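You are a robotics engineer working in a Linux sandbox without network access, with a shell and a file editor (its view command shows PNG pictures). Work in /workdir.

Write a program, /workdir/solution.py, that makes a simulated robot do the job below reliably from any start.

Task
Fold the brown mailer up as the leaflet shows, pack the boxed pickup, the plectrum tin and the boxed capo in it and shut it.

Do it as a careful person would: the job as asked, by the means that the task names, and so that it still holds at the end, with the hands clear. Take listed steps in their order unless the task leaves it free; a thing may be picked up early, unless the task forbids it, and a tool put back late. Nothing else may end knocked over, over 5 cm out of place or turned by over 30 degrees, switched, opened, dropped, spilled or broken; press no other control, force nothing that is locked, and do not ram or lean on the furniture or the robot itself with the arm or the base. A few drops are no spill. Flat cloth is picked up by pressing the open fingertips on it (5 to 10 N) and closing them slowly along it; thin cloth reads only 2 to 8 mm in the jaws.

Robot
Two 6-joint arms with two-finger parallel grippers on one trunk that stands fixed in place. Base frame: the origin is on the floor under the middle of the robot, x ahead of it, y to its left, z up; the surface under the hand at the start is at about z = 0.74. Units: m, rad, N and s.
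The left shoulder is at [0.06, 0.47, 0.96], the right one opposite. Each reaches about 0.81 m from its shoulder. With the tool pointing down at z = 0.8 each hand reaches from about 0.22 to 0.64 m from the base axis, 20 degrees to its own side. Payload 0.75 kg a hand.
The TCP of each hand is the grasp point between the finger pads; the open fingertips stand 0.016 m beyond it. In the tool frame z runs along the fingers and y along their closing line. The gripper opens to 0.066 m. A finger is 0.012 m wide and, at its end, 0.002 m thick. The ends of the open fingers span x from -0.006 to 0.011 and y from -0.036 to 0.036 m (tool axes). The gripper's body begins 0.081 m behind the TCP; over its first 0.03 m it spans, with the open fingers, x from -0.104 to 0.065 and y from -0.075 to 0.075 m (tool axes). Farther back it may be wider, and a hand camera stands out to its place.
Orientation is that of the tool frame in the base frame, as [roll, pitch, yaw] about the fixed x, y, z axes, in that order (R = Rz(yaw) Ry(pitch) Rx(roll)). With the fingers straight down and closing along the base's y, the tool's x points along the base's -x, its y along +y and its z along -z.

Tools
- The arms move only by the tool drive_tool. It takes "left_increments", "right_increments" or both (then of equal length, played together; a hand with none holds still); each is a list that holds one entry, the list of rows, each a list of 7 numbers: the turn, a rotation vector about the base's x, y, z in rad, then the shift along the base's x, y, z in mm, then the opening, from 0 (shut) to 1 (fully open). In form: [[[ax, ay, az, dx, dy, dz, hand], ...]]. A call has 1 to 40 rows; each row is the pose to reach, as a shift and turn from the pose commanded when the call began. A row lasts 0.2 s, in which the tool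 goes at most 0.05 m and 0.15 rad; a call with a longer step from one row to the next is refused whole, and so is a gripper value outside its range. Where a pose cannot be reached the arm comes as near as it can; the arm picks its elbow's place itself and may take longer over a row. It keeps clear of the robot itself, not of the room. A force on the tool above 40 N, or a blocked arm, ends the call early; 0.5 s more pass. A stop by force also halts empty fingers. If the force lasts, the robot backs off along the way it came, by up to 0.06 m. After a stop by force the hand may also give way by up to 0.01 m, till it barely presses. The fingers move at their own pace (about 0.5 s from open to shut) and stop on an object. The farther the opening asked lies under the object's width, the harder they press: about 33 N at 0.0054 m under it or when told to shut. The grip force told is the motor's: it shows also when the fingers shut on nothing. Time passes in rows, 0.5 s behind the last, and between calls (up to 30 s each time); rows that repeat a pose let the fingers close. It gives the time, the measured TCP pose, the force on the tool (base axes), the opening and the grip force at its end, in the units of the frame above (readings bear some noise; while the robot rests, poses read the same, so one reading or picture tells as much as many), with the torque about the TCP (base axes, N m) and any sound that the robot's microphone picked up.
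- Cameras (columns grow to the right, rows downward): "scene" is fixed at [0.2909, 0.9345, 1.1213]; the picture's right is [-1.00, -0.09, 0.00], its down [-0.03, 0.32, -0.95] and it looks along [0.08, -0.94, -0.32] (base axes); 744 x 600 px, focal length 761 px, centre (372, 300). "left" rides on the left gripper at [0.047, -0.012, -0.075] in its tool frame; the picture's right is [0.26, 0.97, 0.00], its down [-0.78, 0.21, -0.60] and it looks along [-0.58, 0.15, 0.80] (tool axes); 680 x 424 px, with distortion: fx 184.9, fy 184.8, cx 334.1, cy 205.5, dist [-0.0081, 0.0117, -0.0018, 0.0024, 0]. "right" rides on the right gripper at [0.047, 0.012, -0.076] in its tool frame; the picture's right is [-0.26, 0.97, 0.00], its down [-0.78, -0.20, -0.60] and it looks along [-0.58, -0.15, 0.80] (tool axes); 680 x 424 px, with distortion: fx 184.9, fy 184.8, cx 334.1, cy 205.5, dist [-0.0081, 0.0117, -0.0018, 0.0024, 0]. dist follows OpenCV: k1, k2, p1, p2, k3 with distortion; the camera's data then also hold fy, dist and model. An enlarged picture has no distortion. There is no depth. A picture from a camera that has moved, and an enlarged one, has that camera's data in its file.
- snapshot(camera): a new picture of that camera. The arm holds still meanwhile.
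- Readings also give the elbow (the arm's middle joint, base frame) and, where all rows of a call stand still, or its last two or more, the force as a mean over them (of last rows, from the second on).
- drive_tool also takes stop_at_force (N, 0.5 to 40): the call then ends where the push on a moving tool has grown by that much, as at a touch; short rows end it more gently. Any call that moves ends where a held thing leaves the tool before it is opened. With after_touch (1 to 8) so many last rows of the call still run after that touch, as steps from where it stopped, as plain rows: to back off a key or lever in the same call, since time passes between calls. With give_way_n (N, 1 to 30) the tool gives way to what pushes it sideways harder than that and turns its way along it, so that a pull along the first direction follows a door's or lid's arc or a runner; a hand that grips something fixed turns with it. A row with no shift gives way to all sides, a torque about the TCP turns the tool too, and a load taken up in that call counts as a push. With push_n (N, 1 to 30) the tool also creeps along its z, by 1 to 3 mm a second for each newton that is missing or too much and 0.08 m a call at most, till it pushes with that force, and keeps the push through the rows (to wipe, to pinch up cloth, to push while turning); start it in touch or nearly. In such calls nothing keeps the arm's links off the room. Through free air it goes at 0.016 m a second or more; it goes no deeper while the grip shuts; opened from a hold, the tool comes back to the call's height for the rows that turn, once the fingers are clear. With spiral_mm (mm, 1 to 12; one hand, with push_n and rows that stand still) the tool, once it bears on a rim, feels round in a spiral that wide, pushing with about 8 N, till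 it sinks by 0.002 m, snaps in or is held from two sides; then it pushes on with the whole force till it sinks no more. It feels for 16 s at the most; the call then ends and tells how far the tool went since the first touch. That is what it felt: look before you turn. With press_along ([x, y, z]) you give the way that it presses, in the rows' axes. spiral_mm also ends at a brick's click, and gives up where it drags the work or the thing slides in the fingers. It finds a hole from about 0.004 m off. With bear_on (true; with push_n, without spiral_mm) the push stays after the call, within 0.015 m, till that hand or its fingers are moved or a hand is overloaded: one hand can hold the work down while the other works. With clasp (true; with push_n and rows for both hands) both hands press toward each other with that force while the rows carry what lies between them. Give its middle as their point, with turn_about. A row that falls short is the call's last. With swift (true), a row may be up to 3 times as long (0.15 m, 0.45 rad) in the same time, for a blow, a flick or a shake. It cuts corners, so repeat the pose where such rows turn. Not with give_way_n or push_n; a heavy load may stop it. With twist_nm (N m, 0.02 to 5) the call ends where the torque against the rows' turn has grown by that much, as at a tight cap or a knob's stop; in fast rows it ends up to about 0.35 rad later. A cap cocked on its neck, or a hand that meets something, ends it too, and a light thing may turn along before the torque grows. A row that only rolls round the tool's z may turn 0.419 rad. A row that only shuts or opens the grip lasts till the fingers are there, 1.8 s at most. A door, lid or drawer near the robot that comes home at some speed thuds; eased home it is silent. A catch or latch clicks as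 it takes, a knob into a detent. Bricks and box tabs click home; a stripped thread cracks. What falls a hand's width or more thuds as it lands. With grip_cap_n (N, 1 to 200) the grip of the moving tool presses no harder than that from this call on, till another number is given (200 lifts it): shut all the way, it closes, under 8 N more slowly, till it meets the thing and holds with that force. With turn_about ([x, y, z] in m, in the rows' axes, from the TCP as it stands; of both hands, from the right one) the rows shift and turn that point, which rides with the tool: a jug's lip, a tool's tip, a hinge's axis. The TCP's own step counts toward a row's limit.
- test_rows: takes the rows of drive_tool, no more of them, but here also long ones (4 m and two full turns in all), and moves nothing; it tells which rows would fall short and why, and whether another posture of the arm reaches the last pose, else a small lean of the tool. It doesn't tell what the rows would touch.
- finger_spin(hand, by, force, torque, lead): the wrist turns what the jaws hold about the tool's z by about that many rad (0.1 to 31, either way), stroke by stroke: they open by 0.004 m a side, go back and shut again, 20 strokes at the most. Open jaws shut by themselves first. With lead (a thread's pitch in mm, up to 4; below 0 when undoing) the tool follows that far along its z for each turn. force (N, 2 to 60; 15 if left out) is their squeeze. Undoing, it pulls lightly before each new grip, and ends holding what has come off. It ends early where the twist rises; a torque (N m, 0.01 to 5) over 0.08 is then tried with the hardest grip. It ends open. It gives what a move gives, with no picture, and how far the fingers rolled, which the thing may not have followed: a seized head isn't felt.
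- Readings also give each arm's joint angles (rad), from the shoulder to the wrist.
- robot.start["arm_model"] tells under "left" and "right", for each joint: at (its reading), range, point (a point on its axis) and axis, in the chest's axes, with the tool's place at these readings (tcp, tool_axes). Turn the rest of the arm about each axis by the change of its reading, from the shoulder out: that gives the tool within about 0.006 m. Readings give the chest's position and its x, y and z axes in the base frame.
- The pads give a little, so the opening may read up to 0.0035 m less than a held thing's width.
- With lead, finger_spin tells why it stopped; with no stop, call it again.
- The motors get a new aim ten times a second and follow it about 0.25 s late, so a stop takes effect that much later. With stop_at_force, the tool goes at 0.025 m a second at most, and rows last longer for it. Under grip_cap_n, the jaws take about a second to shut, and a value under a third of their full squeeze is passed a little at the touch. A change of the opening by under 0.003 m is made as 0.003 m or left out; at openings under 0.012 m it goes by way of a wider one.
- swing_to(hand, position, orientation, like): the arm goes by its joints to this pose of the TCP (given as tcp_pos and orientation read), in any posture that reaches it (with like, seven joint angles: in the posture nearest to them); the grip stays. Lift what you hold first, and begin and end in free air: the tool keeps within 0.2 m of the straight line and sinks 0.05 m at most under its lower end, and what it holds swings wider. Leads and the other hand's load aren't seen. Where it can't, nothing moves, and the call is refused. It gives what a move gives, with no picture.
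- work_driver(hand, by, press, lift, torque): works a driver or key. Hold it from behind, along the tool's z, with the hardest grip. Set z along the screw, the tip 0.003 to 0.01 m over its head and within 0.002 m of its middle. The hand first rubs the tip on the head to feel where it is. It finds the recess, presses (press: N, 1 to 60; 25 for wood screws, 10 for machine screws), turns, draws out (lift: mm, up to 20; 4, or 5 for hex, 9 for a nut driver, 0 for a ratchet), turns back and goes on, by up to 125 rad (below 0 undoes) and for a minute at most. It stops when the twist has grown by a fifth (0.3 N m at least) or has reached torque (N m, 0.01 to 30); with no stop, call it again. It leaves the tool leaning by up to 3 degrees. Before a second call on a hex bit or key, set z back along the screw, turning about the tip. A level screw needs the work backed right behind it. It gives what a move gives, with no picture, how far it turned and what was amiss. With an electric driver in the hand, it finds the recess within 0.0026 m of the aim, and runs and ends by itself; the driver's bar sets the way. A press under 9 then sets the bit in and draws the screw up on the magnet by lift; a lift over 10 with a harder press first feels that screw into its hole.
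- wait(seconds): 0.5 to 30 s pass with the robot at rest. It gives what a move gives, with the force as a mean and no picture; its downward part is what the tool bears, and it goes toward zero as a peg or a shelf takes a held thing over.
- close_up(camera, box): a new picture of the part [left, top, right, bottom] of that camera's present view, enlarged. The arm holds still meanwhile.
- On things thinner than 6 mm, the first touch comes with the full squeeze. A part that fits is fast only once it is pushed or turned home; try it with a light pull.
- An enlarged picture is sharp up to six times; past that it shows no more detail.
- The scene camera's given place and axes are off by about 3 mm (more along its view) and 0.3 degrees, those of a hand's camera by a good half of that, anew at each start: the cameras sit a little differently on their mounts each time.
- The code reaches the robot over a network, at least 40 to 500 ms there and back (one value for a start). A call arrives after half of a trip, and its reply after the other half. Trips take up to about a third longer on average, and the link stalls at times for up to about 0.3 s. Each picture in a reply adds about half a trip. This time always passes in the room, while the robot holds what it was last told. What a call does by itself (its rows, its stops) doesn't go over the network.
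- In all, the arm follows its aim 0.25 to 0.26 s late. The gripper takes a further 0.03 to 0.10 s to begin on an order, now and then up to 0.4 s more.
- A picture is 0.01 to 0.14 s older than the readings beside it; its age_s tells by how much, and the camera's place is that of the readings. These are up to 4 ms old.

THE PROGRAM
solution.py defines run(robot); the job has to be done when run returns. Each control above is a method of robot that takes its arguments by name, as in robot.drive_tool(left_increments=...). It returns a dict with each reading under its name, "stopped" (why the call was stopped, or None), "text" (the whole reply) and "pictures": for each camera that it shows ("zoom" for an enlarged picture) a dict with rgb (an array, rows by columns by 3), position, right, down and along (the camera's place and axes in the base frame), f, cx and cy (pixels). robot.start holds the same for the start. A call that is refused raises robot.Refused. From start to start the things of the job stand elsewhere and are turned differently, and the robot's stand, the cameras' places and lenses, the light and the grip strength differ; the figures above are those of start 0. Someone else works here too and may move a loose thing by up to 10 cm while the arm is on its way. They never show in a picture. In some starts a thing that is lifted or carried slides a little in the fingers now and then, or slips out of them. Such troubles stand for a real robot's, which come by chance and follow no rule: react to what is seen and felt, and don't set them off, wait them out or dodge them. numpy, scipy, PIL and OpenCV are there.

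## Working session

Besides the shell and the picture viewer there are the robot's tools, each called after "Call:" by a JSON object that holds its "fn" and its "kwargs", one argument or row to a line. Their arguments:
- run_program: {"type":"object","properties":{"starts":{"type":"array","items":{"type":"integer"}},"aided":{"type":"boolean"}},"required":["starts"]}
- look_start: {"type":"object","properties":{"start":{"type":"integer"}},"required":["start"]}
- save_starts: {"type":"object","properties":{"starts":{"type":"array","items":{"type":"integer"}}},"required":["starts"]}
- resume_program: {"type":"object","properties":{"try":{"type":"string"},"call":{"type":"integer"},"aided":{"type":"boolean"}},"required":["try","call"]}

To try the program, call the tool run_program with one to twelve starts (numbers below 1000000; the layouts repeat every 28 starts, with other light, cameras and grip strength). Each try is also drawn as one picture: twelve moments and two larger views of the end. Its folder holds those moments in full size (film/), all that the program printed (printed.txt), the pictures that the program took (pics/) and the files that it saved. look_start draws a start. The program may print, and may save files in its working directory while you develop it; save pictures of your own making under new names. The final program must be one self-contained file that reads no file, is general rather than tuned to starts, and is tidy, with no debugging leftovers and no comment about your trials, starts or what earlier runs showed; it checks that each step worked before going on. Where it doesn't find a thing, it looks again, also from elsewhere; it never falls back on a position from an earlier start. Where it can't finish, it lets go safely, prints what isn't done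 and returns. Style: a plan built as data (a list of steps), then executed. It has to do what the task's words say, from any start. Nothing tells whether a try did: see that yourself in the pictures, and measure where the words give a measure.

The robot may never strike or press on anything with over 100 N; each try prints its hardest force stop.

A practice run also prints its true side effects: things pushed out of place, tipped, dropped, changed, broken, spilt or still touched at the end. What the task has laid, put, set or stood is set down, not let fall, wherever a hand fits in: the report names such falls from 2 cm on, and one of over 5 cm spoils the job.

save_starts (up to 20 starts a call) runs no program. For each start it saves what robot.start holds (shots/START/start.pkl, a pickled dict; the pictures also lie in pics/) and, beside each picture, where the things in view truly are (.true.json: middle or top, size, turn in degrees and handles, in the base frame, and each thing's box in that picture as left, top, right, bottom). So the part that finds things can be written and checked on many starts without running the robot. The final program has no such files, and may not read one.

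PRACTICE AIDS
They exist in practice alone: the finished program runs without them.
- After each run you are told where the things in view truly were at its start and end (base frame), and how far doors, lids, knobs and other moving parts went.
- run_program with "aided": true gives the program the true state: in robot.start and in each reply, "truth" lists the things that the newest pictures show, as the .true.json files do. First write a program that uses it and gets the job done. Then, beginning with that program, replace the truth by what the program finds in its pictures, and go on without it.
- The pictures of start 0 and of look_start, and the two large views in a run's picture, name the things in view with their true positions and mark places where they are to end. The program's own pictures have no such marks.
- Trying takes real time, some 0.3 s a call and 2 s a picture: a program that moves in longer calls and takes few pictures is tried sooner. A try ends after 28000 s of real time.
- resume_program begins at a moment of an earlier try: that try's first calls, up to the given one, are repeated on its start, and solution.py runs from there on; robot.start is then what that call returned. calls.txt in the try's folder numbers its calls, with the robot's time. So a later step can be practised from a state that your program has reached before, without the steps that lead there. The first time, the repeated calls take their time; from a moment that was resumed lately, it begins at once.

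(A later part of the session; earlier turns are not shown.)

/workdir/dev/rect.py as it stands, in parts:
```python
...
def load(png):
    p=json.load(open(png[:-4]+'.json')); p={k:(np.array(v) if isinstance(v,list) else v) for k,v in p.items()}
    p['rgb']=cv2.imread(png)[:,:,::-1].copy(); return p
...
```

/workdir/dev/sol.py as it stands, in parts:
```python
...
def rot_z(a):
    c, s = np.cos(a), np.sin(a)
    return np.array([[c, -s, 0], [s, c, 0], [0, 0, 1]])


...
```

View /workdir/dev/m.png

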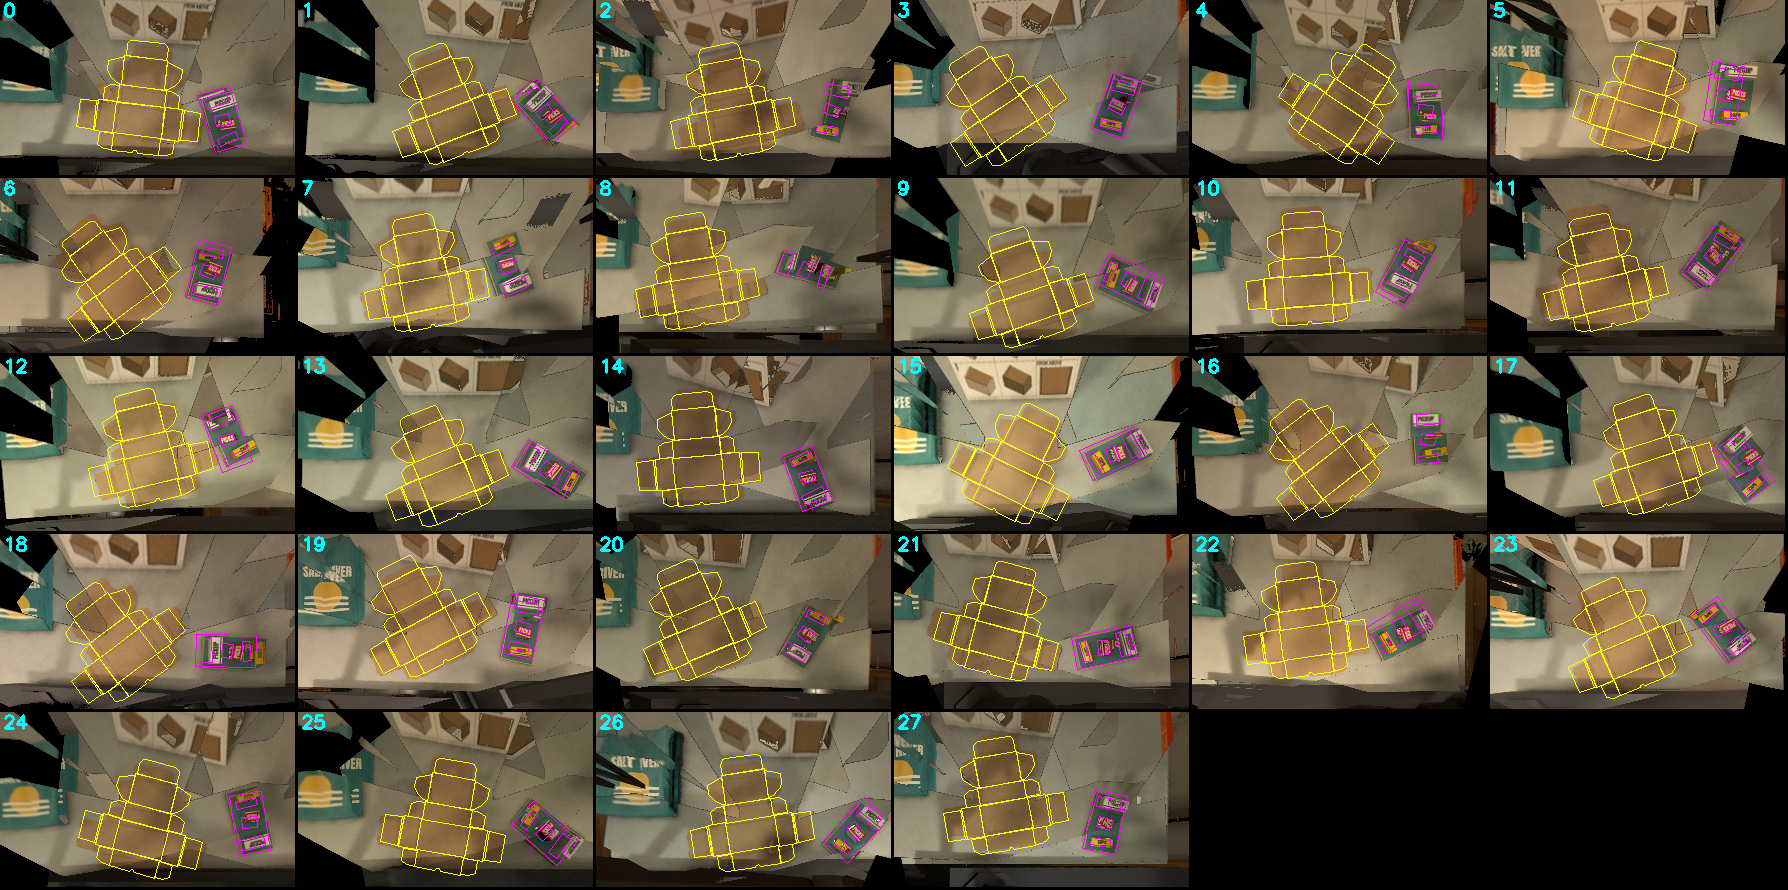

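```bash
cd /workdir && cat > /tmp/t.py <<'E'
import sys,json; sys.path.insert(0,'dev')
from sol import *
L=pickle.load(open('dev/layouts.pkl','rb'))
for s in (0,):
  for c in ('scene',):
    for t in json.load(open(f'shots/{s}/pics/000_{c}.true.json'))['things']:
        if 'leaf' in t['name'] or 'shirt' in t['name']: print(t)
bar=np.array([(u,v) for u in (-63,0,63) for v in np.linspace(-249,249,26)])
for s in range(28):
    R,c,h=L[s]['order board']; M=L[s]['M']; row=[]
    for x in (370,410):
      for yaw in (-60,-45,-30,0,30,45):
        for y in range(-60,330,5):
            P=np.c_[bar@rot_z(np.radians(yaw))[:2,:2].T+[x,y],np.full(len(bar),744)]
            d=np.linalg.norm(np.maximum(np.abs((P-c)@R)-h,0),axis=1).min()
            if d<10: last=y
        row.append(last+5)
    T={t['name']:t for c_ in ('scene','left','right') for t in json.load(open(f'shots/{s}/pics/000_{c_}.true.json'))['things']}
    lf=T.get('mailer leaflet',{})
    print(s,'M %.0f %.0f %.0f'%(M['x'],M['y'],M['yaw']),row,np.round(np.array(lf.get('centre',lf.get('top',[0,0,0])))*1000)[:2],lf.get('yaw'))
E
python3 /tmp/t.py
```

```text
0 M 319 145 -7 [30, 85, 130, 155, 135, 55, 40, 100, 145, 170, 65, 15] [0 0] None
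1 M 308 75 21 [15, 15, 20, 85, 65, -20, -20, -30, 55, 100, 20, 20] [0 0] NoneTraceback (most recent call last):
  File "/tmp/t.py", line 10, in <module>
    R,c,h=L[s]['order board']; M=L[s]['M']; row=[]
          ~~~~^^^^^^^^^^^^^^^
KeyError: 'order board'
```

```bash
cd /workdir; wc -l src/*.py dev/*.py; ls runs | tail -5
```

```text
   267 src/a_core.py
    84 src/b_model.py
   249 src/c_vision.py
    94 src/d_room.py
    96 src/f_job.py
   162 src/g_stroke.py
    56 src/h_fold.py
    48 dev/cal.py
    24 dev/cal2.py
    20 dev/e1.py
    16 dev/e2.py
    29 dev/e3.py
    24 dev/e4.py
    14 dev/fing.py
    21 dev/fr.py
    10 dev/fr2.py
    20 dev/ft.py
   112 dev/hook.py
    29 dev/kin.py
    25 dev/lay.py
    71 dev/lib0.py
    21 dev/model.py
    11 dev/mont.py
    10 dev/mos.py
    44 dev/rect.py
    18 dev/sheet.py
  1174 dev/sol.py
    21 dev/t1.py
    32 dev/t2.py
    15 dev/t3.py
    11 dev/t4.py
     7 dev/t5.py
    18 dev/top.py
    40 dev/x.py
    40 dev/x_ear.py
    45 dev/x_law.py
  2978 total
035_start2
036_start2
037_start2
038_start2
039_start2
```

```bash
cd /workdir; cat src/a_core.py src/b_model.py
```

```text
"""Fold the brown mailer, pack the pickup, the tin and the capo, and shut it.

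Lengths are in millimetres, forces in newtons, and angles in degrees except those of joints.
The mailer's own axes are u (towards the lid), v (to the left) and w (up from the table).
"""
import copy
import itertools
from collections import namedtuple

import cv2
import numpy as np
from scipy.spatial.distance import cdist
from scipy.spatial.transform import Rotation

TABLE = 740.0
SIDES = {"left": 1, "right": -1}
OTHER = {"left": "right", "right": "left"}
UP = np.array([0.0, 0.0, 1.0])


class Failed(Exception):
    """A step could not be carried out."""


# ------------------------------------------------------------------ geometry

def vec(*numbers):
    return np.array(numbers, float)


def unit(v):
    return np.asarray(v, float) / np.linalg.norm(v)


def sind(a):
    return np.sin(np.radians(a))


def cosd(a):
    return np.cos(np.radians(a))


def rot_x(a):
    c, s = np.cos(a), np.sin(a)
    return np.array([[1, 0, 0], [0, c, -s], [0, s, c]])


def rot_y(a):
    c, s = np.cos(a), np.sin(a)
    return np.array([[c, 0, s], [0, 1, 0], [-s, 0, c]])


def rot_z(a):
    c, s = np.cos(a), np.sin(a)
    return np.array([[c, -s, 0], [s, c, 0], [0, 0, 1]])


def rot_exp(v):
    return cv2.Rodrigues(np.asarray(v, float))[0]


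def rot_log(matrix):
    return Rotation.from_matrix(matrix).as_rotvec()


def attitude(azimuth, lean, closing):
    """Tool axes of a hand that leans towards an azimuth, its jaws closing along another one."""
    z = -vec(cosd(azimuth) * sind(lean), sind(azimuth) * sind(lean), cosd(lean))
    x = unit(np.cross(vec(cosd(closing), sind(closing), 0), z))
    return np.stack([x, np.cross(z, x), z], axis=1)


# ------------------------------------------------------------------ the arms

JAWS = 66.0
TIP = vec(3.5, 0, 16)
STIFFNESS = vec(50, 265, 227, 78, 37, 10.4) * 1e3
SAG = vec(0, 3.0, 1.6, 14, 8, 0) * 1e-6
FRICTION = vec(2.2, 4.0, 4.5, 2.0, 2.5, 2.0) * 1e-3
FRICTION_PER_LOAD = vec(0, 1.2, 0.4, 0, 0, 0) * 1e-6
HAND_IN_LINK = np.array([[0, 0, 1.0], [0, 1, 0], [-1, 0, 0]])
REAL_JOINTS = [0, 1, 3, 4, 5, 6]

# A place for the point between the fingertips, with the opening and the force to press with.
Way = namedtuple("Way", "pos rot gap force", defaults=(0.0, np.zeros(3)))


class Arm:
    """Kinematics of one arm, its calibration, and what it has last been told."""

    def __init__(self, name, start):
        model = start["arm_model"][name]
        points = np.array(model["point"]) * 1000
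        self.name = name
        self.sign = vec(-1, 1, 1, -1, 1, -1) if name == "left" else np.ones(6)
        self.shoulder = np.array(start["chest position"]) * 1000 + points[1]
        upper = points[3] - points[1]
        self.upper = np.linalg.norm(upper)
        self.fore = np.linalg.norm(points[5] - points[3])
        self.hand = np.linalg.norm(np.array(model["tcp"]) * 1000 - points[5])
        outward = np.cross(model["axis"][1], UP)
        self.crook = np.arctan2(upper @ outward, upper[2]) - model["at"][1]
        self.limits = np.array(model["range"])[REAL_JOINTS].T + [[0.06], [-0.06]]
        self.limits[0, 4] = 0.17
        self.offset = np.zeros(6)
        self.camera_shift = np.zeros(3)
        self.bias = np.zeros(6)
        self.sliding = np.zeros(6)
        self.read(start)
        self.goal = self.joints
        self.sent = self.chain(self.joints)[:2]
        self.way = Way(*self.tip(self.joints), JAWS)

    def read(self, reply):
        self.joints = np.array(reply[self.name + "_joint angles"])[REAL_JOINTS] * self.sign
        self.gap = reply[self.name + "_finger_gap"] * 1000

    def chain(self, q):
        """TCP, tool axes, joint axes and joint points at the joint angles q."""
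        waist = rot_z(q[0])
        elbow = self.shoulder + waist @ rot_y(q[1] + self.crook)[:, 2] * self.upper
        fore = waist @ rot_y(q[1] + q[2] - np.pi / 2)
        wrist = elbow + fore[:, 0] * self.fore
        rolled = fore @ rot_x(q[3])
        bent = rolled @ rot_y(q[4])
        rot = bent @ rot_x(q[5]) @ HAND_IN_LINK
        axes = np.array([UP, waist[:, 1], waist[:, 1], fore[:, 0], rolled[:, 1], bent[:, 0]])
        points = np.array([self.shoulder, self.shoulder, elbow, wrist, wrist, wrist])
        return wrist + rot[:, 2] * self.hand, rot, axes, points

    def tip(self, q=None):
        """True pose of the point between the fingertips at motor angles q (the present ones)."""
        pos, rot = self.chain((self.joints if q is None else q) + self.offset)[:2]
        return pos + rot @ TIP, rot

    def solve(self, way):
        """Motor angles that put the fingertips at a way point, or None."""
        reach = way.pos - way.rot @ (TIP + UP * self.hand) - self.shoulder
        radius = np.hypot(reach[0], reach[1])
        cosine = (reach @ reach - self.upper ** 2 - self.fore ** 2) / (2 * self.upper * self.fore)
        if abs(cosine) > 0.992:
            return None
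        bend = np.arccos(cosine)
        waist = np.arctan2(reach[1], reach[0])
        lift = (np.arctan2(radius, reach[2]) - self.crook
                - np.arctan2(self.fore * np.sin(bend), self.upper + self.fore * cosine))
        elbow = bend + self.crook
        m = (rot_z(waist) @ rot_y(lift + elbow - np.pi / 2)).T @ way.rot @ HAND_IN_LINK.T
        roll, pitch = np.arctan2(m[1, 0], -m[2, 0]), np.arccos(np.clip(m[0, 0], -1, 1))
        spin = np.arctan2(m[0, 1], m[0, 2])
        q = vec(waist, lift, elbow, roll, pitch, spin) - self.offset
        return q if np.all(q > self.limits[0]) and np.all(q < self.limits[1]) else None

    def aim(self, q, force):
        """Angles to command so that the soft joints come to rest at q, pressing with force."""
        pos, rot, axes, points = self.chain(q)
        masses = ((7.85, (points[1] + points[2]) / 2, 2), (7.35, (points[2] + points[3]) / 2, 3),
                  (8.8, points[3] + rot @ vec(-8, 0, 85), 6))
        weight = np.zeros(6)
        for newtons, centre, carriers in masses:
            weight[:carriers] -= (newtons * np.cross(axes, centre - points)[:, 2])[:carriers]
        pressing = np.cross(axes, pos + rot @ TIP - points) @ force
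        friction = FRICTION + FRICTION_PER_LOAD * np.abs(weight)
        return q + self.bias - SAG * weight + friction * self.sliding + pressing / STIFFNESS

    def cartesian(self, ways, speed, turn, start=None):
        """Stations (angles, way) a fifth of a second apart on straight lines through ways."""
        stations, (q, last) = [], start or (self.goal, self.way)
        for way in ways:
            spin = rot_log(way.rot @ last.rot.T)
            count = int(np.ceil(max(np.linalg.norm(way.pos - last.pos) / (speed / 5),
                                    np.degrees(np.linalg.norm(spin)) / (turn / 5),
                                    np.linalg.norm(way.force - last.force) / 2.5,
                                    abs(way.gap - last.gap) / (speed / 3), 1)))
            for t in np.arange(1, count + 1) / count:
                between = Way(last.pos + t * (way.pos - last.pos), rot_exp(t * spin) @ last.rot,
                              last.gap + t * (way.gap - last.gap),
                              last.force + t * (way.force - last.force))
                before, q = q, self.solve(between)
                if q is None or np.abs(q - before).max() > 1.5:
                    raise Failed(f"the {self.name} hand cannot reach {between.pos.round()}")
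                stations.append((q, between))
            last = way
        return stations

    def jointwise(self, postures, gap):
        """Stations on straight lines in joint space through postures."""
        stations, last = [], self.goal
        for q in postures:
            poses = [self.tip(last + t * (q - last)) for t in np.linspace(0, 1, 7)]
            count = int(np.ceil(max(max(np.linalg.norm(b[0] - a[0]) / 38,
                                        np.linalg.norm(rot_log(b[1] @ a[1].T)) / 0.13)
                                    for a, b in zip(poses, poses[1:])) * 6 + 1e-6))
            count = max(count, int(np.abs(q - last).max() / 0.2) + 1)
            for t in np.arange(1, count + 1) / count:
                between = last + t * (q - last)
                stations.append((between, Way(*self.tip(between), gap)))
            last = q
        return stations

    def commands(self, stations):
        """TCP poses and openings to send for stations, each within a row's reach of the last."""
        poses, (pos, rot) = [], self.sent
        for q, way in stations:
            self.sliding = np.clip(self.sliding + (q - self.goal) / 0.003, -1, 1)
            self.goal, self.way = q, way
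            new_pos, new_rot = self.chain(self.aim(q, way.force))[:2]
            spin = rot_log(new_rot @ rot.T)
            count = int(max(np.linalg.norm(new_pos - pos) / 49, np.linalg.norm(spin) / 0.147)) + 1
            poses += [(pos + t * (new_pos - pos), rot_exp(t * spin) @ rot, way.gap)
                      for t in np.arange(1, count + 1) / count]
            pos, rot = new_pos, new_rot
        return poses


class Rig:
    """Both arms behind the robot's controls."""

    def __init__(self, robot):
        self.robot = robot
        self.arms = {name: Arm(name, robot.start) for name in SIDES}
        self.reply = robot.start

    def take(self, reply):
        self.reply = reply
        for arm in self.arms.values():
            arm.read(reply)

    def swing(self, name, q):
        """Go to a posture by an absolute command, which tells what the arm is aiming at."""
        arm = self.arms[name]
        arm.sliding, arm.bias = np.sign(q - arm.joints), np.zeros(6)
        arm.sent = arm.chain(arm.aim(q, np.zeros(3)))[:2]
        self.take(self.robot.swing_to(
            hand=name, position=(arm.sent[0] / 1000).tolist(),
            orientation=Rotation.from_matrix(arm.sent[1]).as_euler("xyz").tolist(),
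            like=np.insert(q * arm.sign, 2, 0).tolist()))
        arm.goal, arm.way = q, Way(*arm.tip(q), arm.way.gap)

    def play(self, stations, rest=1, **options):
        """Send the stations of one or both arms, then stand still for some rows."""
        poses = {name: self.arms[name].commands(part) for name, part in stations.items()}
        total = max(map(len, poses.values())) + rest
        for first in range(0, total, 40):
            rows = {}
            for name, part in poses.items():
                arm = self.arms[name]
                chunk = [part[min(i, len(part) - 1)] for i in range(first, min(first + 40, total))]
                rows[name + "_increments"] = [[
                    [*rot_log(rot @ arm.sent[1].T).tolist(), *(pos - arm.sent[0]).tolist(),
                     float(np.clip(gap / JAWS, 0, 1))] for pos, rot, gap in chunk]]
                arm.sent = chunk[-1][:2]
            self.take(self.robot.drive_tool(**rows, **options))
            if self.reply["stopped"]:
                raise Failed(self.reply["stopped"])

    def follow(self, name, ways, speed=60, turn=35, **options):
        self.play({name: self.arms[name].cartesian(ways, speed, turn)}, **options)

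    def trim(self, name):
        """With the hand in free air: take out what is left of the joints' tracking error."""
        arm = self.arms[name]
        if np.linalg.norm(arm.tip()[0] - arm.way.pos) > 1.2:
            goal, way = arm.goal, arm.way
            arm.bias = arm.bias + goal - arm.joints
            arm.goal = arm.joints
            self.play({name: [(goal, way)]})


# ------------------------------------------------------------------ the mailer

CARD = 2.6
Panel = namedtuple("Panel", "parent pivot axis outline")


def make_panels():
    """The die-cut blank: each panel's outline and crease, as it lies flat."""
    def mirrored(points):
        return [(u, -v) for u, v in reversed(points)]

    def whole(half):
        return half + mirrored(half)

    panels = {
        "base": (None, (0, 0), (0, 0), whole([(61.5, 98.2), (-61.5, 98.2)])),
        "front": ("base", (-61.5, 0), (0, 1),
                  whole([(-61.5, 94.8), (-132.2, 94.8), (-132.2, 10.5), (-123, 5)])),
        "back": ("base", (61.5, 0), (0, -1), whole([(132.4, 94.8), (61.5, 94.8)])),
        "lid": ("back", (132.4, 0), (0, -1), whole([(252, 86.8), (132.4, 86.8)])),
        "tuck": ("lid", (252, 0), (0, -1),
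                 whole([(315.9, 60), (313, 71), (305, 79), (294, 81.8), (252, 81.8)])),
    }
    ear = [(65, 94.8), (130, 94.8), (128.2, 126), (114.9, 151.2), (67, 151.2), (65, 147)]
    wing = [(135, 86.8), (245, 86.8), (223.2, 147.7), (185.4, 147.7), (170, 138.5), (157, 127.5),
            (143, 111), (137, 98)]
    for side, s in SIDES.items():
        for name, parent, crease, outline in (
                ("front ear", "front", 94.8, [(-u, v) for u, v in reversed(ear)]),
                ("back ear", "back", 94.8, ear),
                ("wing", "lid", 86.8, wing),
                ("outer", "base", 98.2, [(-63, 98.2), (63, 98.2), (63, 169.4), (-63, 169.4)]),
                ("top", side + " outer", 169.4,
                 [(-59, 169.4), (59, 169.4), (59, 176.3), (-59, 176.3)]),
                ("inner", side + " top", 176.3,
                 [(-59, 176.3), (59, 176.3), (55.7, 243.3), (-55.7, 243.3)])):
            panels[f"{side} {name}"] = (parent, (0, s * crease), (s, 0),
                                        outline if s > 0 else mirrored(outline))
    return {name: Panel(parent, vec(*pivot, 0), vec(*axis, 0), np.array(outline, float))
            for name, (parent, pivot, axis, outline) in panels.items()}


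PANELS = make_panels()
NAMES = list(PANELS)
CREASES = NAMES[1:]


class Mailer(dict):
    """The mailer's place on the table (x, y, yaw) and the angle of each crease."""

    def but(self, changes):
        return Mailer({**self, **changes})

    @property
    def rot(self):
        return rot_z(np.radians(self["yaw"]))

    def point(self, *uvw):
        return vec(self["x"], self["y"], TABLE) + self.rot @ vec(*uvw)

    def local(self, pos):
        return (pos - self.point(0, 0, 0)) @ self.rot

    def frames(self):
        """For each panel, the rotation and shift that carry its flat outline to where it is."""
        frames = {"base": (self.rot, self.point(0, 0, CARD / 2))}
        for name in CREASES:
            panel = PANELS[name]
            rot, pos = frames[panel.parent]
            turned = rot @ rot_exp(panel.axis * np.radians(self[name]))
            frames[name] = (turned, pos + (rot - turned) @ panel.pivot)
        return (np.array([frames[name][0] for name in NAMES]),
                np.array([frames[name][1] for name in NAMES]))

    def on(self, name, u, v, height=0.0):
        """Where the point (u, v) of the flat blank is now, taken as part of a panel."""
        rots, shifts = self.frames()
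        return rots[NAMES.index(name)] @ vec(u, v, height) + shifts[NAMES.index(name)]


def flat_mailer(x, y, yaw):
    return Mailer(dict.fromkeys(CREASES, 0.0), x=x, y=y, yaw=yaw)
```

```bash
cd /workdir; cat src/d_room.py src/f_job.py src/g_stroke.py src/h_fold.py
```

```text
# ------------------------------------------------------------------ keeping clear

Block = namedtuple("Block", "rot centre half")
FURNITURE = [Block(np.eye(3), vec(400, 0, TABLE - 100), vec(900, 1200, 100)),
             Block(np.eye(3), vec(-20, 0, 633), vec(200, 1200, 200)),
             Block(rot_y(0.35), vec(780, 120, 830), vec(90, 420, 190))]

# Balls (x, y, z, radius; tool axes) that enclose the gripper's body and one finger when shut.
BODY_BALLS = np.array([(0, y, -90, 25) for y in (-60, -20, 20, 60)]
                      + [(48, 0, -84, 24), (-45, 0, -110, 24), (-89, 0, -117, 36),
                         (-8, 0, -130, 36), (-4, 0, -185, 42)], float)
FINGER_BALLS = np.array([(3, 1, 11, 5), (2, 4, 0, 8), (-4, 8, -14, 9), (7, 8, -14, 8),
                         (-10, 12, -32, 11), (8, 12, -32, 11), (-14, 16, -52, 14),
                         (13, 16, -52, 14), (-1, 16, -70, 17)], float)
PANEL_LOW = np.array([(*panel.outline.min(axis=0), -CARD / 2) for panel in PANELS.values()])
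PANEL_HIGH = np.array([(*panel.outline.max(axis=0), CARD / 2) for panel in PANELS.values()])


def balls(arm, q, gap):
    """Rows (x, y, z, radius) of balls around the fingers (first), the hand and the arm."""
    pos, rot, _, points = arm.chain(q + arm.offset)
    finger = FINGER_BALLS + vec(0, gap / 2, 0, 0)
    hand = np.concatenate([finger, finger * vec(1, -1, 1, 1), BODY_BALLS])
    t = np.linspace(0, 1, 6)[:, None]
    links = [points[3] + t * (points[2] - points[3]), points[2] + t * (points[1] - points[2])]
    return np.column_stack([np.concatenate([pos + hand[:, :3] @ rot.T] + links),
                            np.concatenate([hand[:, 3], np.full(12, 42.0)])])


def stack(blocks):
    return Block(*map(np.array, zip(*blocks)))


def from_blocks(spheres, blocks):
    """For each ball, its distance from the nearest of some stacked blocks."""
    local = np.abs((spheres[None, :, :3] - blocks.centre[:, None]) @ blocks.rot)
    return (np.linalg.norm(np.maximum(local - blocks.half[:, None], 0), axis=2).min(axis=0)
            - spheres[:, 3])


def from_balls(spheres, others):
    return (cdist(spheres[:, :3], others[:, :3]) - others[:, 3]).min(axis=1) - spheres[:, 3] - 10


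def panel_blocks(mailer):
    rots, shifts = mailer.frames()
    centres = carry((rots, shifts), np.arange(len(NAMES)), (PANEL_LOW + PANEL_HIGH) / 2)
    return list(map(Block, rots, centres, (PANEL_HIGH - PANEL_LOW) / 2))


class Room:
    """What one arm has to keep clear of: blocks, and the other arm where it stands."""

    def __init__(self, arm, other, blocks):
        self.arm, self.blocks = arm, stack(blocks)
        self.other = balls(other, other.goal, other.way.gap)

    def clearance(self, q, gap):
        spheres = balls(self.arm, q, gap)
        return min(from_blocks(spheres, self.blocks).min(), from_balls(spheres, self.other).min())

    def passable(self, a, b, gap, margin):
        """Whether the straight way from one posture to another keeps a margin all along."""
        length, t = np.abs(b - a) @ vec(650, 650, 520, 240, 240, 110) + 1, 0.0
        ends = [min(self.clearance(q, gap) - 2, margin) for q in (a, b)]
        while t < 1:
            needed = min(margin, ends[0] + t * length / 8, ends[1] + (1 - t) * length / 8)
            spare = self.clearance(a + t * (b - a), gap) - needed
            if spare < 0:
                return False
            t += max(spare, 12) / length
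        return True

    def route(self, start, goal, gap, margin=22):
        """Postures that lead from one posture to another."""
        if self.passable(start, goal, gap, margin):
            return [goal]
        random, trees = np.random.default_rng(0), ([[start]], [[goal]])
        for attempt in range(1500):
            grown, facing = trees[attempt % 2], trees[1 - attempt % 2]
            branch = grown[random.integers(len(grown)) if random.random() < 0.5 else 0]
            pull = random.random() * 0.7
            q = (branch[-1] * (1 - pull) + facing[0][0] * pull
                 + random.normal(vec(0, -0.5, -0.2, 0, 0, 0), 1) * random.uniform(0.08, 0.4))
            q = np.clip(q, *self.arm.limits)
            if (abs(q[4]) < 0.2 or self.clearance(q, gap) < margin + 5
                    or not self.passable(branch[-1], q, gap, margin)):
                continue
            grown.append(branch + [q])
            for other in sorted(facing, key=lambda path: np.abs(path[-1] - q).sum())[:2]:
                if self.passable(q, other[-1], gap, margin):
                    path = grown[-1] + other[::-1]
                    return (path[::-1] if attempt % 2 else path)[1:]
        raise Failed(f"no free way for the {self.arm.name} arm")
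# ------------------------------------------------------------------ moving and looking

PARKED = vec(0, -0.3, 1.3, 0, 1.9, 0)
PLACE = {"x": 30.0, "y": 30.0, "yaw": 10.0}


class Job:
    """The robot, and what it knows of the things on the table."""

    def __init__(self, robot):
        self.robot, self.rig = robot, Rig(robot)
        self.arms = self.rig.arms
        self.cameras = {name: View(robot.start["pictures"][name], arm)
                        for name, arm in self.arms.items()}
        self.random = np.random.default_rng(1)
        self.mailer = None
        self.things = {}

    def room(self, name):
        blocks = FURNITURE + list(self.things.values())
        if self.mailer:
            blocks += panel_blocks(self.mailer)
        return Room(self.arms[name], self.arms[OTHER[name]], blocks)

    def travel(self, name, q, gap=JAWS, rest=2):
        arm = self.arms[name]
        route = self.room(name).route(arm.goal, q, max(gap, arm.way.gap))
        arm.bias = np.zeros(6)
        self.rig.play({name: arm.jointwise(route, gap)}, rest)

    def park(self, name):
        if np.abs(self.arms[name].goal - PARKED).max() > 0.01:
            self.travel(name, PARKED, rest=0)

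    def snap(self, name):
        return View(self.robot.snapshot(camera=name)["pictures"][name], self.arms[name])

    def view_from(self, name, q):
        self.travel(name, q, rest=3)
        return self.snap(name)

    def viewpoints(self, name, target, distances, scatter, count):
        """Free postures in which a hand's camera faces a target."""
        arm, room, found = self.arms[name], self.room(name), []
        for _ in range(count * 25):
            azimuth, closing = self.random.uniform(0, 360, 2)
            rot = attitude(azimuth, self.random.uniform(0, 50), closing)
            eye = (target + self.random.normal(0, scatter, 3) * vec(1, 1, 0)
                   - rot[:, 2] * self.random.uniform(*distances))
            q = arm.solve(Way(eye + rot @ (TIP - self.cameras[name].mount[0]), rot))
            if (q is not None and q[4] > 0.4 and abs(q[3]) < 1.7 and abs(q[5]) < 2.8
                    and q[2] > 0.5 and room.clearance(q, JAWS) > 40):
                found.append(q)
                if len(found) == count:
                    break
        return found

    def overview(self, name, x, y):
        side = SIDES[name]
        return self.view_from(name, self.arms[name].solve(
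            Way(vec(x, y, 990), attitude(90 * side, 20, 90))))


def park_both(job):
    for name in SIDES:
        job.rig.swing(name, PARKED)


def survey(job):
    """Find the flat blank, and learn from views of it where both hands truly are."""
    views = [job.overview("left", 300, 200)]
    score, job.mailer = find_blank(views)
    if score < 0.45:
        raise Failed("the mailer is not in view")
    arms = list(job.arms.values())
    job.mailer = fit(views, job.mailer, PLACE, (24, 18, 14, 10, 7, 5), arms)
    for name, side in SIDES.items():
        options = [q for q in job.viewpoints(name, job.mailer.point(40, 40 * side - 20, 0),
                                             (180, 280), 50, 90)
                   if job.cameras[name].imagined(q).edges(job.mailer)[3].sum() > 170]
        taken = [max(options, key=lambda q: job.arms[name].tip(q)[0][2])]
        while len(taken) < 8:
            taken.append(max(options, key=lambda q: min(
                np.linalg.norm((q - other) * vec(2, 2, 2, 1.3, 1.3, 0.6)) for other in taken)))
        while taken:
            q = taken.pop(0)
            views.append(job.view_from(name, q))
            job.arms[name].camera_shift = camera_shift([v for v in views if v.arm.name == name])
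            job.mailer = fit(views, job.mailer, PLACE, (24, 16, 10, 6, 4, 3), arms)
            taken.sort(key=lambda other: np.abs(other - q).max())
        job.park(name)
    for arm in arms:
        arm.way = Way(*arm.tip(arm.goal), JAWS)
    good, total = agreement(views, job.mailer)
    if good < 0.75 * total:
        raise Failed("the views of the blank do not agree")
# ------------------------------------------------------------------ strokes

# One moment of a stroke: the hand's way point, and the mailer as it should then be.
Moment = namedtuple("Moment", "way mailer")
HALF_ROLL = np.diag([-1.0, -1.0, 1.0])


def at(mailer, place, rot, gap=0.0, finger=0, force=(0, 0, 0)):
    """A moment with the fingertips, or that of one finger, at a place; all in the mailer's axes."""
    rot = mailer.rot @ rot
    pos = mailer.point(*place) - rot[:, 1] * finger * gap / 2
    return Moment(Way(pos, rot, gap, mailer.rot @ vec(*force)), mailer)


def about_u(angle):
    return rot_x(np.radians(angle))


def about_v(angle):
    return rot_y(np.radians(angle))


def about_w(angle):
    return rot_z(np.radians(angle))


def rate(job, name, stroke, others, enough=-1000):
    """How much room (mm) an arm has all along a stroke, and the balls that it sweeps."""
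    arm, postures = job.arms[name], []
    for moment in stroke:
        q = arm.solve(moment.way)
        if q is None or (postures and np.abs(q - postures[-1]).max() > 1.3):
            return -1000, None
        postures.append(q)
    postures = np.array(postures)
    worst = 120 * min((postures - arm.limits[0]).min(), (arm.limits[1] - postures).min(),
                      (postures[:, 2].min() - arm.crook - 0.13) * 0.6)
    around, swept = stack(FURNITURE[1:] + list(job.things.values())), []
    for q, (way, mailer) in zip(postures, stroke):
        if worst < enough:
            return worst, None
        spheres = balls(arm, q, way.gap)
        below = stack(FURNITURE[:1] + panel_blocks(mailer))
        worst = min(worst, from_blocks(spheres, around).min() + 5, from_balls(spheres, others).min(),
                    from_blocks(spheres[2 * len(FINGER_BALLS):], below).min() + 5)
        swept.append(spheres)
    return worst, np.concatenate(swept)


Choice = namedtuple("Choice", "score name stroke swept")


def choices(job, name, strokes, others=None, ample=15, dislike=0.3):
    """The strokes that an arm has room for, best first; earlier ones are preferred."""
    arm, other = job.arms[name], job.arms[OTHER[name]]
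    others = balls(other, other.goal, other.way.gap) if others is None else others
    found, best = [], 0
    for rank, stroke in enumerate(strokes):
        rolled = [Moment(way._replace(rot=way.rot @ HALF_ROLL), mailer) for way, mailer in stroke]
        for option in (stroke, rolled):
            room, swept = rate(job, name, option, others, 0)
            if room >= 0:
                score = min(room, ample) - dislike * rank - abs(arm.solve(option[0].way)[5]) / 3
                found.append(Choice(score, name, option, swept))
                best = max(best, score)
        if best > ample - dislike * rank - 1:
            break
    return sorted(found, key=lambda choice: -choice.score)


def best_stroke(job, name, strokes):
    for choice in choices(job, name, strokes):
        return choice.stroke
    raise Failed(f"no room for the {name} hand")


def begin_stroke(job, name, stroke):
    job.travel(name, job.arms[name].solve(stroke[0].way), stroke[0].way.gap)
    job.rig.trim(name)


def carry_on(job, name, moments, speed=50, **options):
    """Follow moments of a stroke; if the other hand holds the mailer, it braces against them."""
    other = job.arms[OTHER[name]]
    stations = {name: job.arms[name].cartesian([moment.way for moment in moments], speed, 35)}
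    if other.way.force[2] < 0:
        yielding = rot_z(other.goal[0])[:, 1]
        stations[other.name] = [
            (other.goal, other.way._replace(
                force=UP * other.way.force[2] - 0.75 * yielding * (yielding @ way.force)))
            for _, way in stations[name]]
    job.rig.play(stations, **options)
    job.mailer = moments[-1].mailer


def perform(job, name, strokes, speed=50):
    stroke = best_stroke(job, name, strokes)
    begin_stroke(job, name, stroke)
    carry_on(job, name, stroke[1:], speed)


def holds(mailer, name, places, press, later):
    """Ways to press the mailer down at one of some places, while it takes some later shapes."""
    shoulder = vec(60, 470 * SIDES[name], 0)
    for (u, v), lean, turn, across in itertools.product(
            places, (30, 42, 15, 52), (0, -25, 25, -50, 50), (1, 0)):
        back = shoulder - mailer.point(u, v, 0)
        azimuth = np.degrees(np.arctan2(back[1], back[0])) - mailer["yaw"] + turn
        rot = attitude(azimuth, lean, azimuth + 90 * across)
        level = CARD + 5 * sind(lean) * across
        moments = [at(mailer, (u, v, level + height), rot, 24.0 * across, force=(0, 0, -force))
                   for height, force in ((25, 0), (0, 0), (0, press))]
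        yield moments + [Moment(moments[-1].way, shape) for shape in later]


# A job for two hands: one makes one of some strokes, the other presses at one of some places.
Task = namedtuple("Task", "name strokes places press")


def team_up(job, tasks):
    """The best stroke of some tasks, with a hold for the other hand."""
    best = (-np.inf, None, None)
    for rank, (name, strokes, places, press) in enumerate(tasks):
        parked = balls(job.arms[OTHER[name]], PARKED, JAWS)
        for work in choices(job, name, strokes, parked)[:4]:
            shapes = [moment.mailer for moment in work.stroke[::-2]]
            options = holds(job.mailer, OTHER[name], places, press, shapes)
            for hold in choices(job, OTHER[name], options, work.swept, 7, 0.03)[:1]:
                best = max(best, (min(work.score, hold.score + 5) - rank, work, hold),
                           key=lambda entry: entry[0])
            if best[0] > 6:
                return best[1:]
    if best[1] is None:
        raise Failed("no room for both hands")
    return best[1:]


def take_hold(job, hold):
    begin_stroke(job, hold.name, hold.stroke)
    carry_on(job, hold.name, hold.stroke[1:3])
    job.arms[hold.name].sliding *= 0.3


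def let_go(job, name, rise=30):
    """Ease off, and draw the hand back along its fingers."""
    way = job.arms[name].way._replace(force=np.zeros(3))
    job.rig.follow(name, [way, way._replace(pos=way.pos - way.rot[:, 2] * rise)], rest=0)


def slide(job, name, x, y, yaw, place=(0, 0)):
    """Press the open fingers on the base and slide the mailer to another place."""
    m = job.mailer
    path = [m.but({key: m[key] + t * (goal - m[key]) for key, goal in zip(PLACE, (x, y, yaw))})
            for t in np.linspace(0, 1, 5)]

    def stroke(rot):
        return ([at(m, (*place, height), rot, JAWS) for height in (30, CARD)]
                + [at(there, (*place, CARD), rot, JAWS, force=(0, 0, -5)) for there in path])

    perform(job, name, (stroke(attitude(azimuth, lean, azimuth + 90)) for lean in (0, 15, 30)
                        for azimuth in (180, 90 * SIDES[name])), speed=40)
    let_go(job, name)
# ------------------------------------------------------------------ folding

def lift_stroke(m, wall, v, lean, end):
    """A finger pushes on the top edge of a wall that lies on the table and takes it up by friction."""
    out, start = (1 if wall == "back" else -1), m[wall]
    height = 68.3 if abs(v) > 95 else 70.7
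    low = 5 * sind(abs(lean)) - height * sind(start)

    def moment(angle, spare, rise, push, press=0.0):
        tilt = 18 - 0.6 * (angle - start)
        rot = about_v(tilt * out) @ attitude(90, lean, 90 - 90 * out)
        radial, onward = vec(cosd(angle), 0, sind(angle)), vec(-sind(angle), 0, cosd(angle))
        place = vec(61.5 + spare + low * np.tan(np.radians(tilt)), v, low + rise) + height * radial
        force = onward * np.clip((angle - start) / 5.5, 0, min(3.3, push / 3)) - radial * push
        return at(m.but({wall: angle}), place * vec(out, 1, 1), rot, 50.0, 1,
                  (force - UP * press) * vec(out, 1, 1))

    stroke = [moment(start, 7, 25 - low, 0), moment(start, 7, 0, 0), moment(start, 7, 0, 0, 3),
              moment(start, 0, 0, 2, 3), moment(start, 0, 0, 11, 3)]
    stroke += [moment(angle, 0, 0, 11) for angle in np.linspace(start, end, 4)[1:]]
    return stroke + [moment(end - 14, 0, 0, 7), moment(end - 26, 0, 0, 0),
                     moment(end - 26, 7, 0, 0), moment(end - 26, 7, 22 - low, 0)]


def lift_back_tasks(m, end):
    """The back wall's top edge is free only in the notches between the ears and the wings."""
    return [Task(name, [lift_stroke(m, "back", 111 * side, lean, end) for lean in leans],
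                 [(u, v * side) for u in (-35, -10) for v in (80, 115, 140)], 17)
            for name, side, leans in (("left", -1, (10, 0, -15, 25, -30, 40)),
                                      ("right", -1, (-30, -42)), ("left", 1, (10, 25, 40)))]


def wing_push(m, side, slant, lean, end):
    """One open finger reaches under a wing and raises the back wall with the lid."""
    start = m["back"]

    def moment(angle, depth, spare=0.0):
        azimuth = (90 - slant) * side
        rot = about_v(-angle) @ attitude(
            azimuth, np.interp(angle, (start + 5, start + 35), (lean, 85)), azimuth)
        shape = m.but({"back": angle})
        edge = m.local(shape.on(("right wing", "left wing")[side > 0], 204, 147.7 * side, -2 - spare))
        return at(shape, edge + rot[:, 2] * depth, rot, 60.0, 1)

    depth = min(40, (143 * sind(start) - 16) / cosd(lean - start * sind(-slant)))
    angles = np.linspace(start, end, int((end - start) / 12) + 2)
    stroke = [moment(start, -25, 12), moment(start, depth, 10)]
    stroke += [moment(angle, depth) for angle in (*angles, *np.linspace(end, 0.62 * end - 20, 5)[1:])]
    return stroke + [moment(0.62 * end - 20, -20, 10)]


def raise_back_tasks(m, end):
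    return [Task(name, [wing_push(m, side, slant, lean, end)
                        for lean in (58, 48) for slant in (20, 0, 40, -20)],
                 [(u, -v * side) for u, v in ((0, 45), (-25, 45), (0, 65), (-25, 65), (-25, 10))], 17)
            for name, side in SIDES.items()]
```

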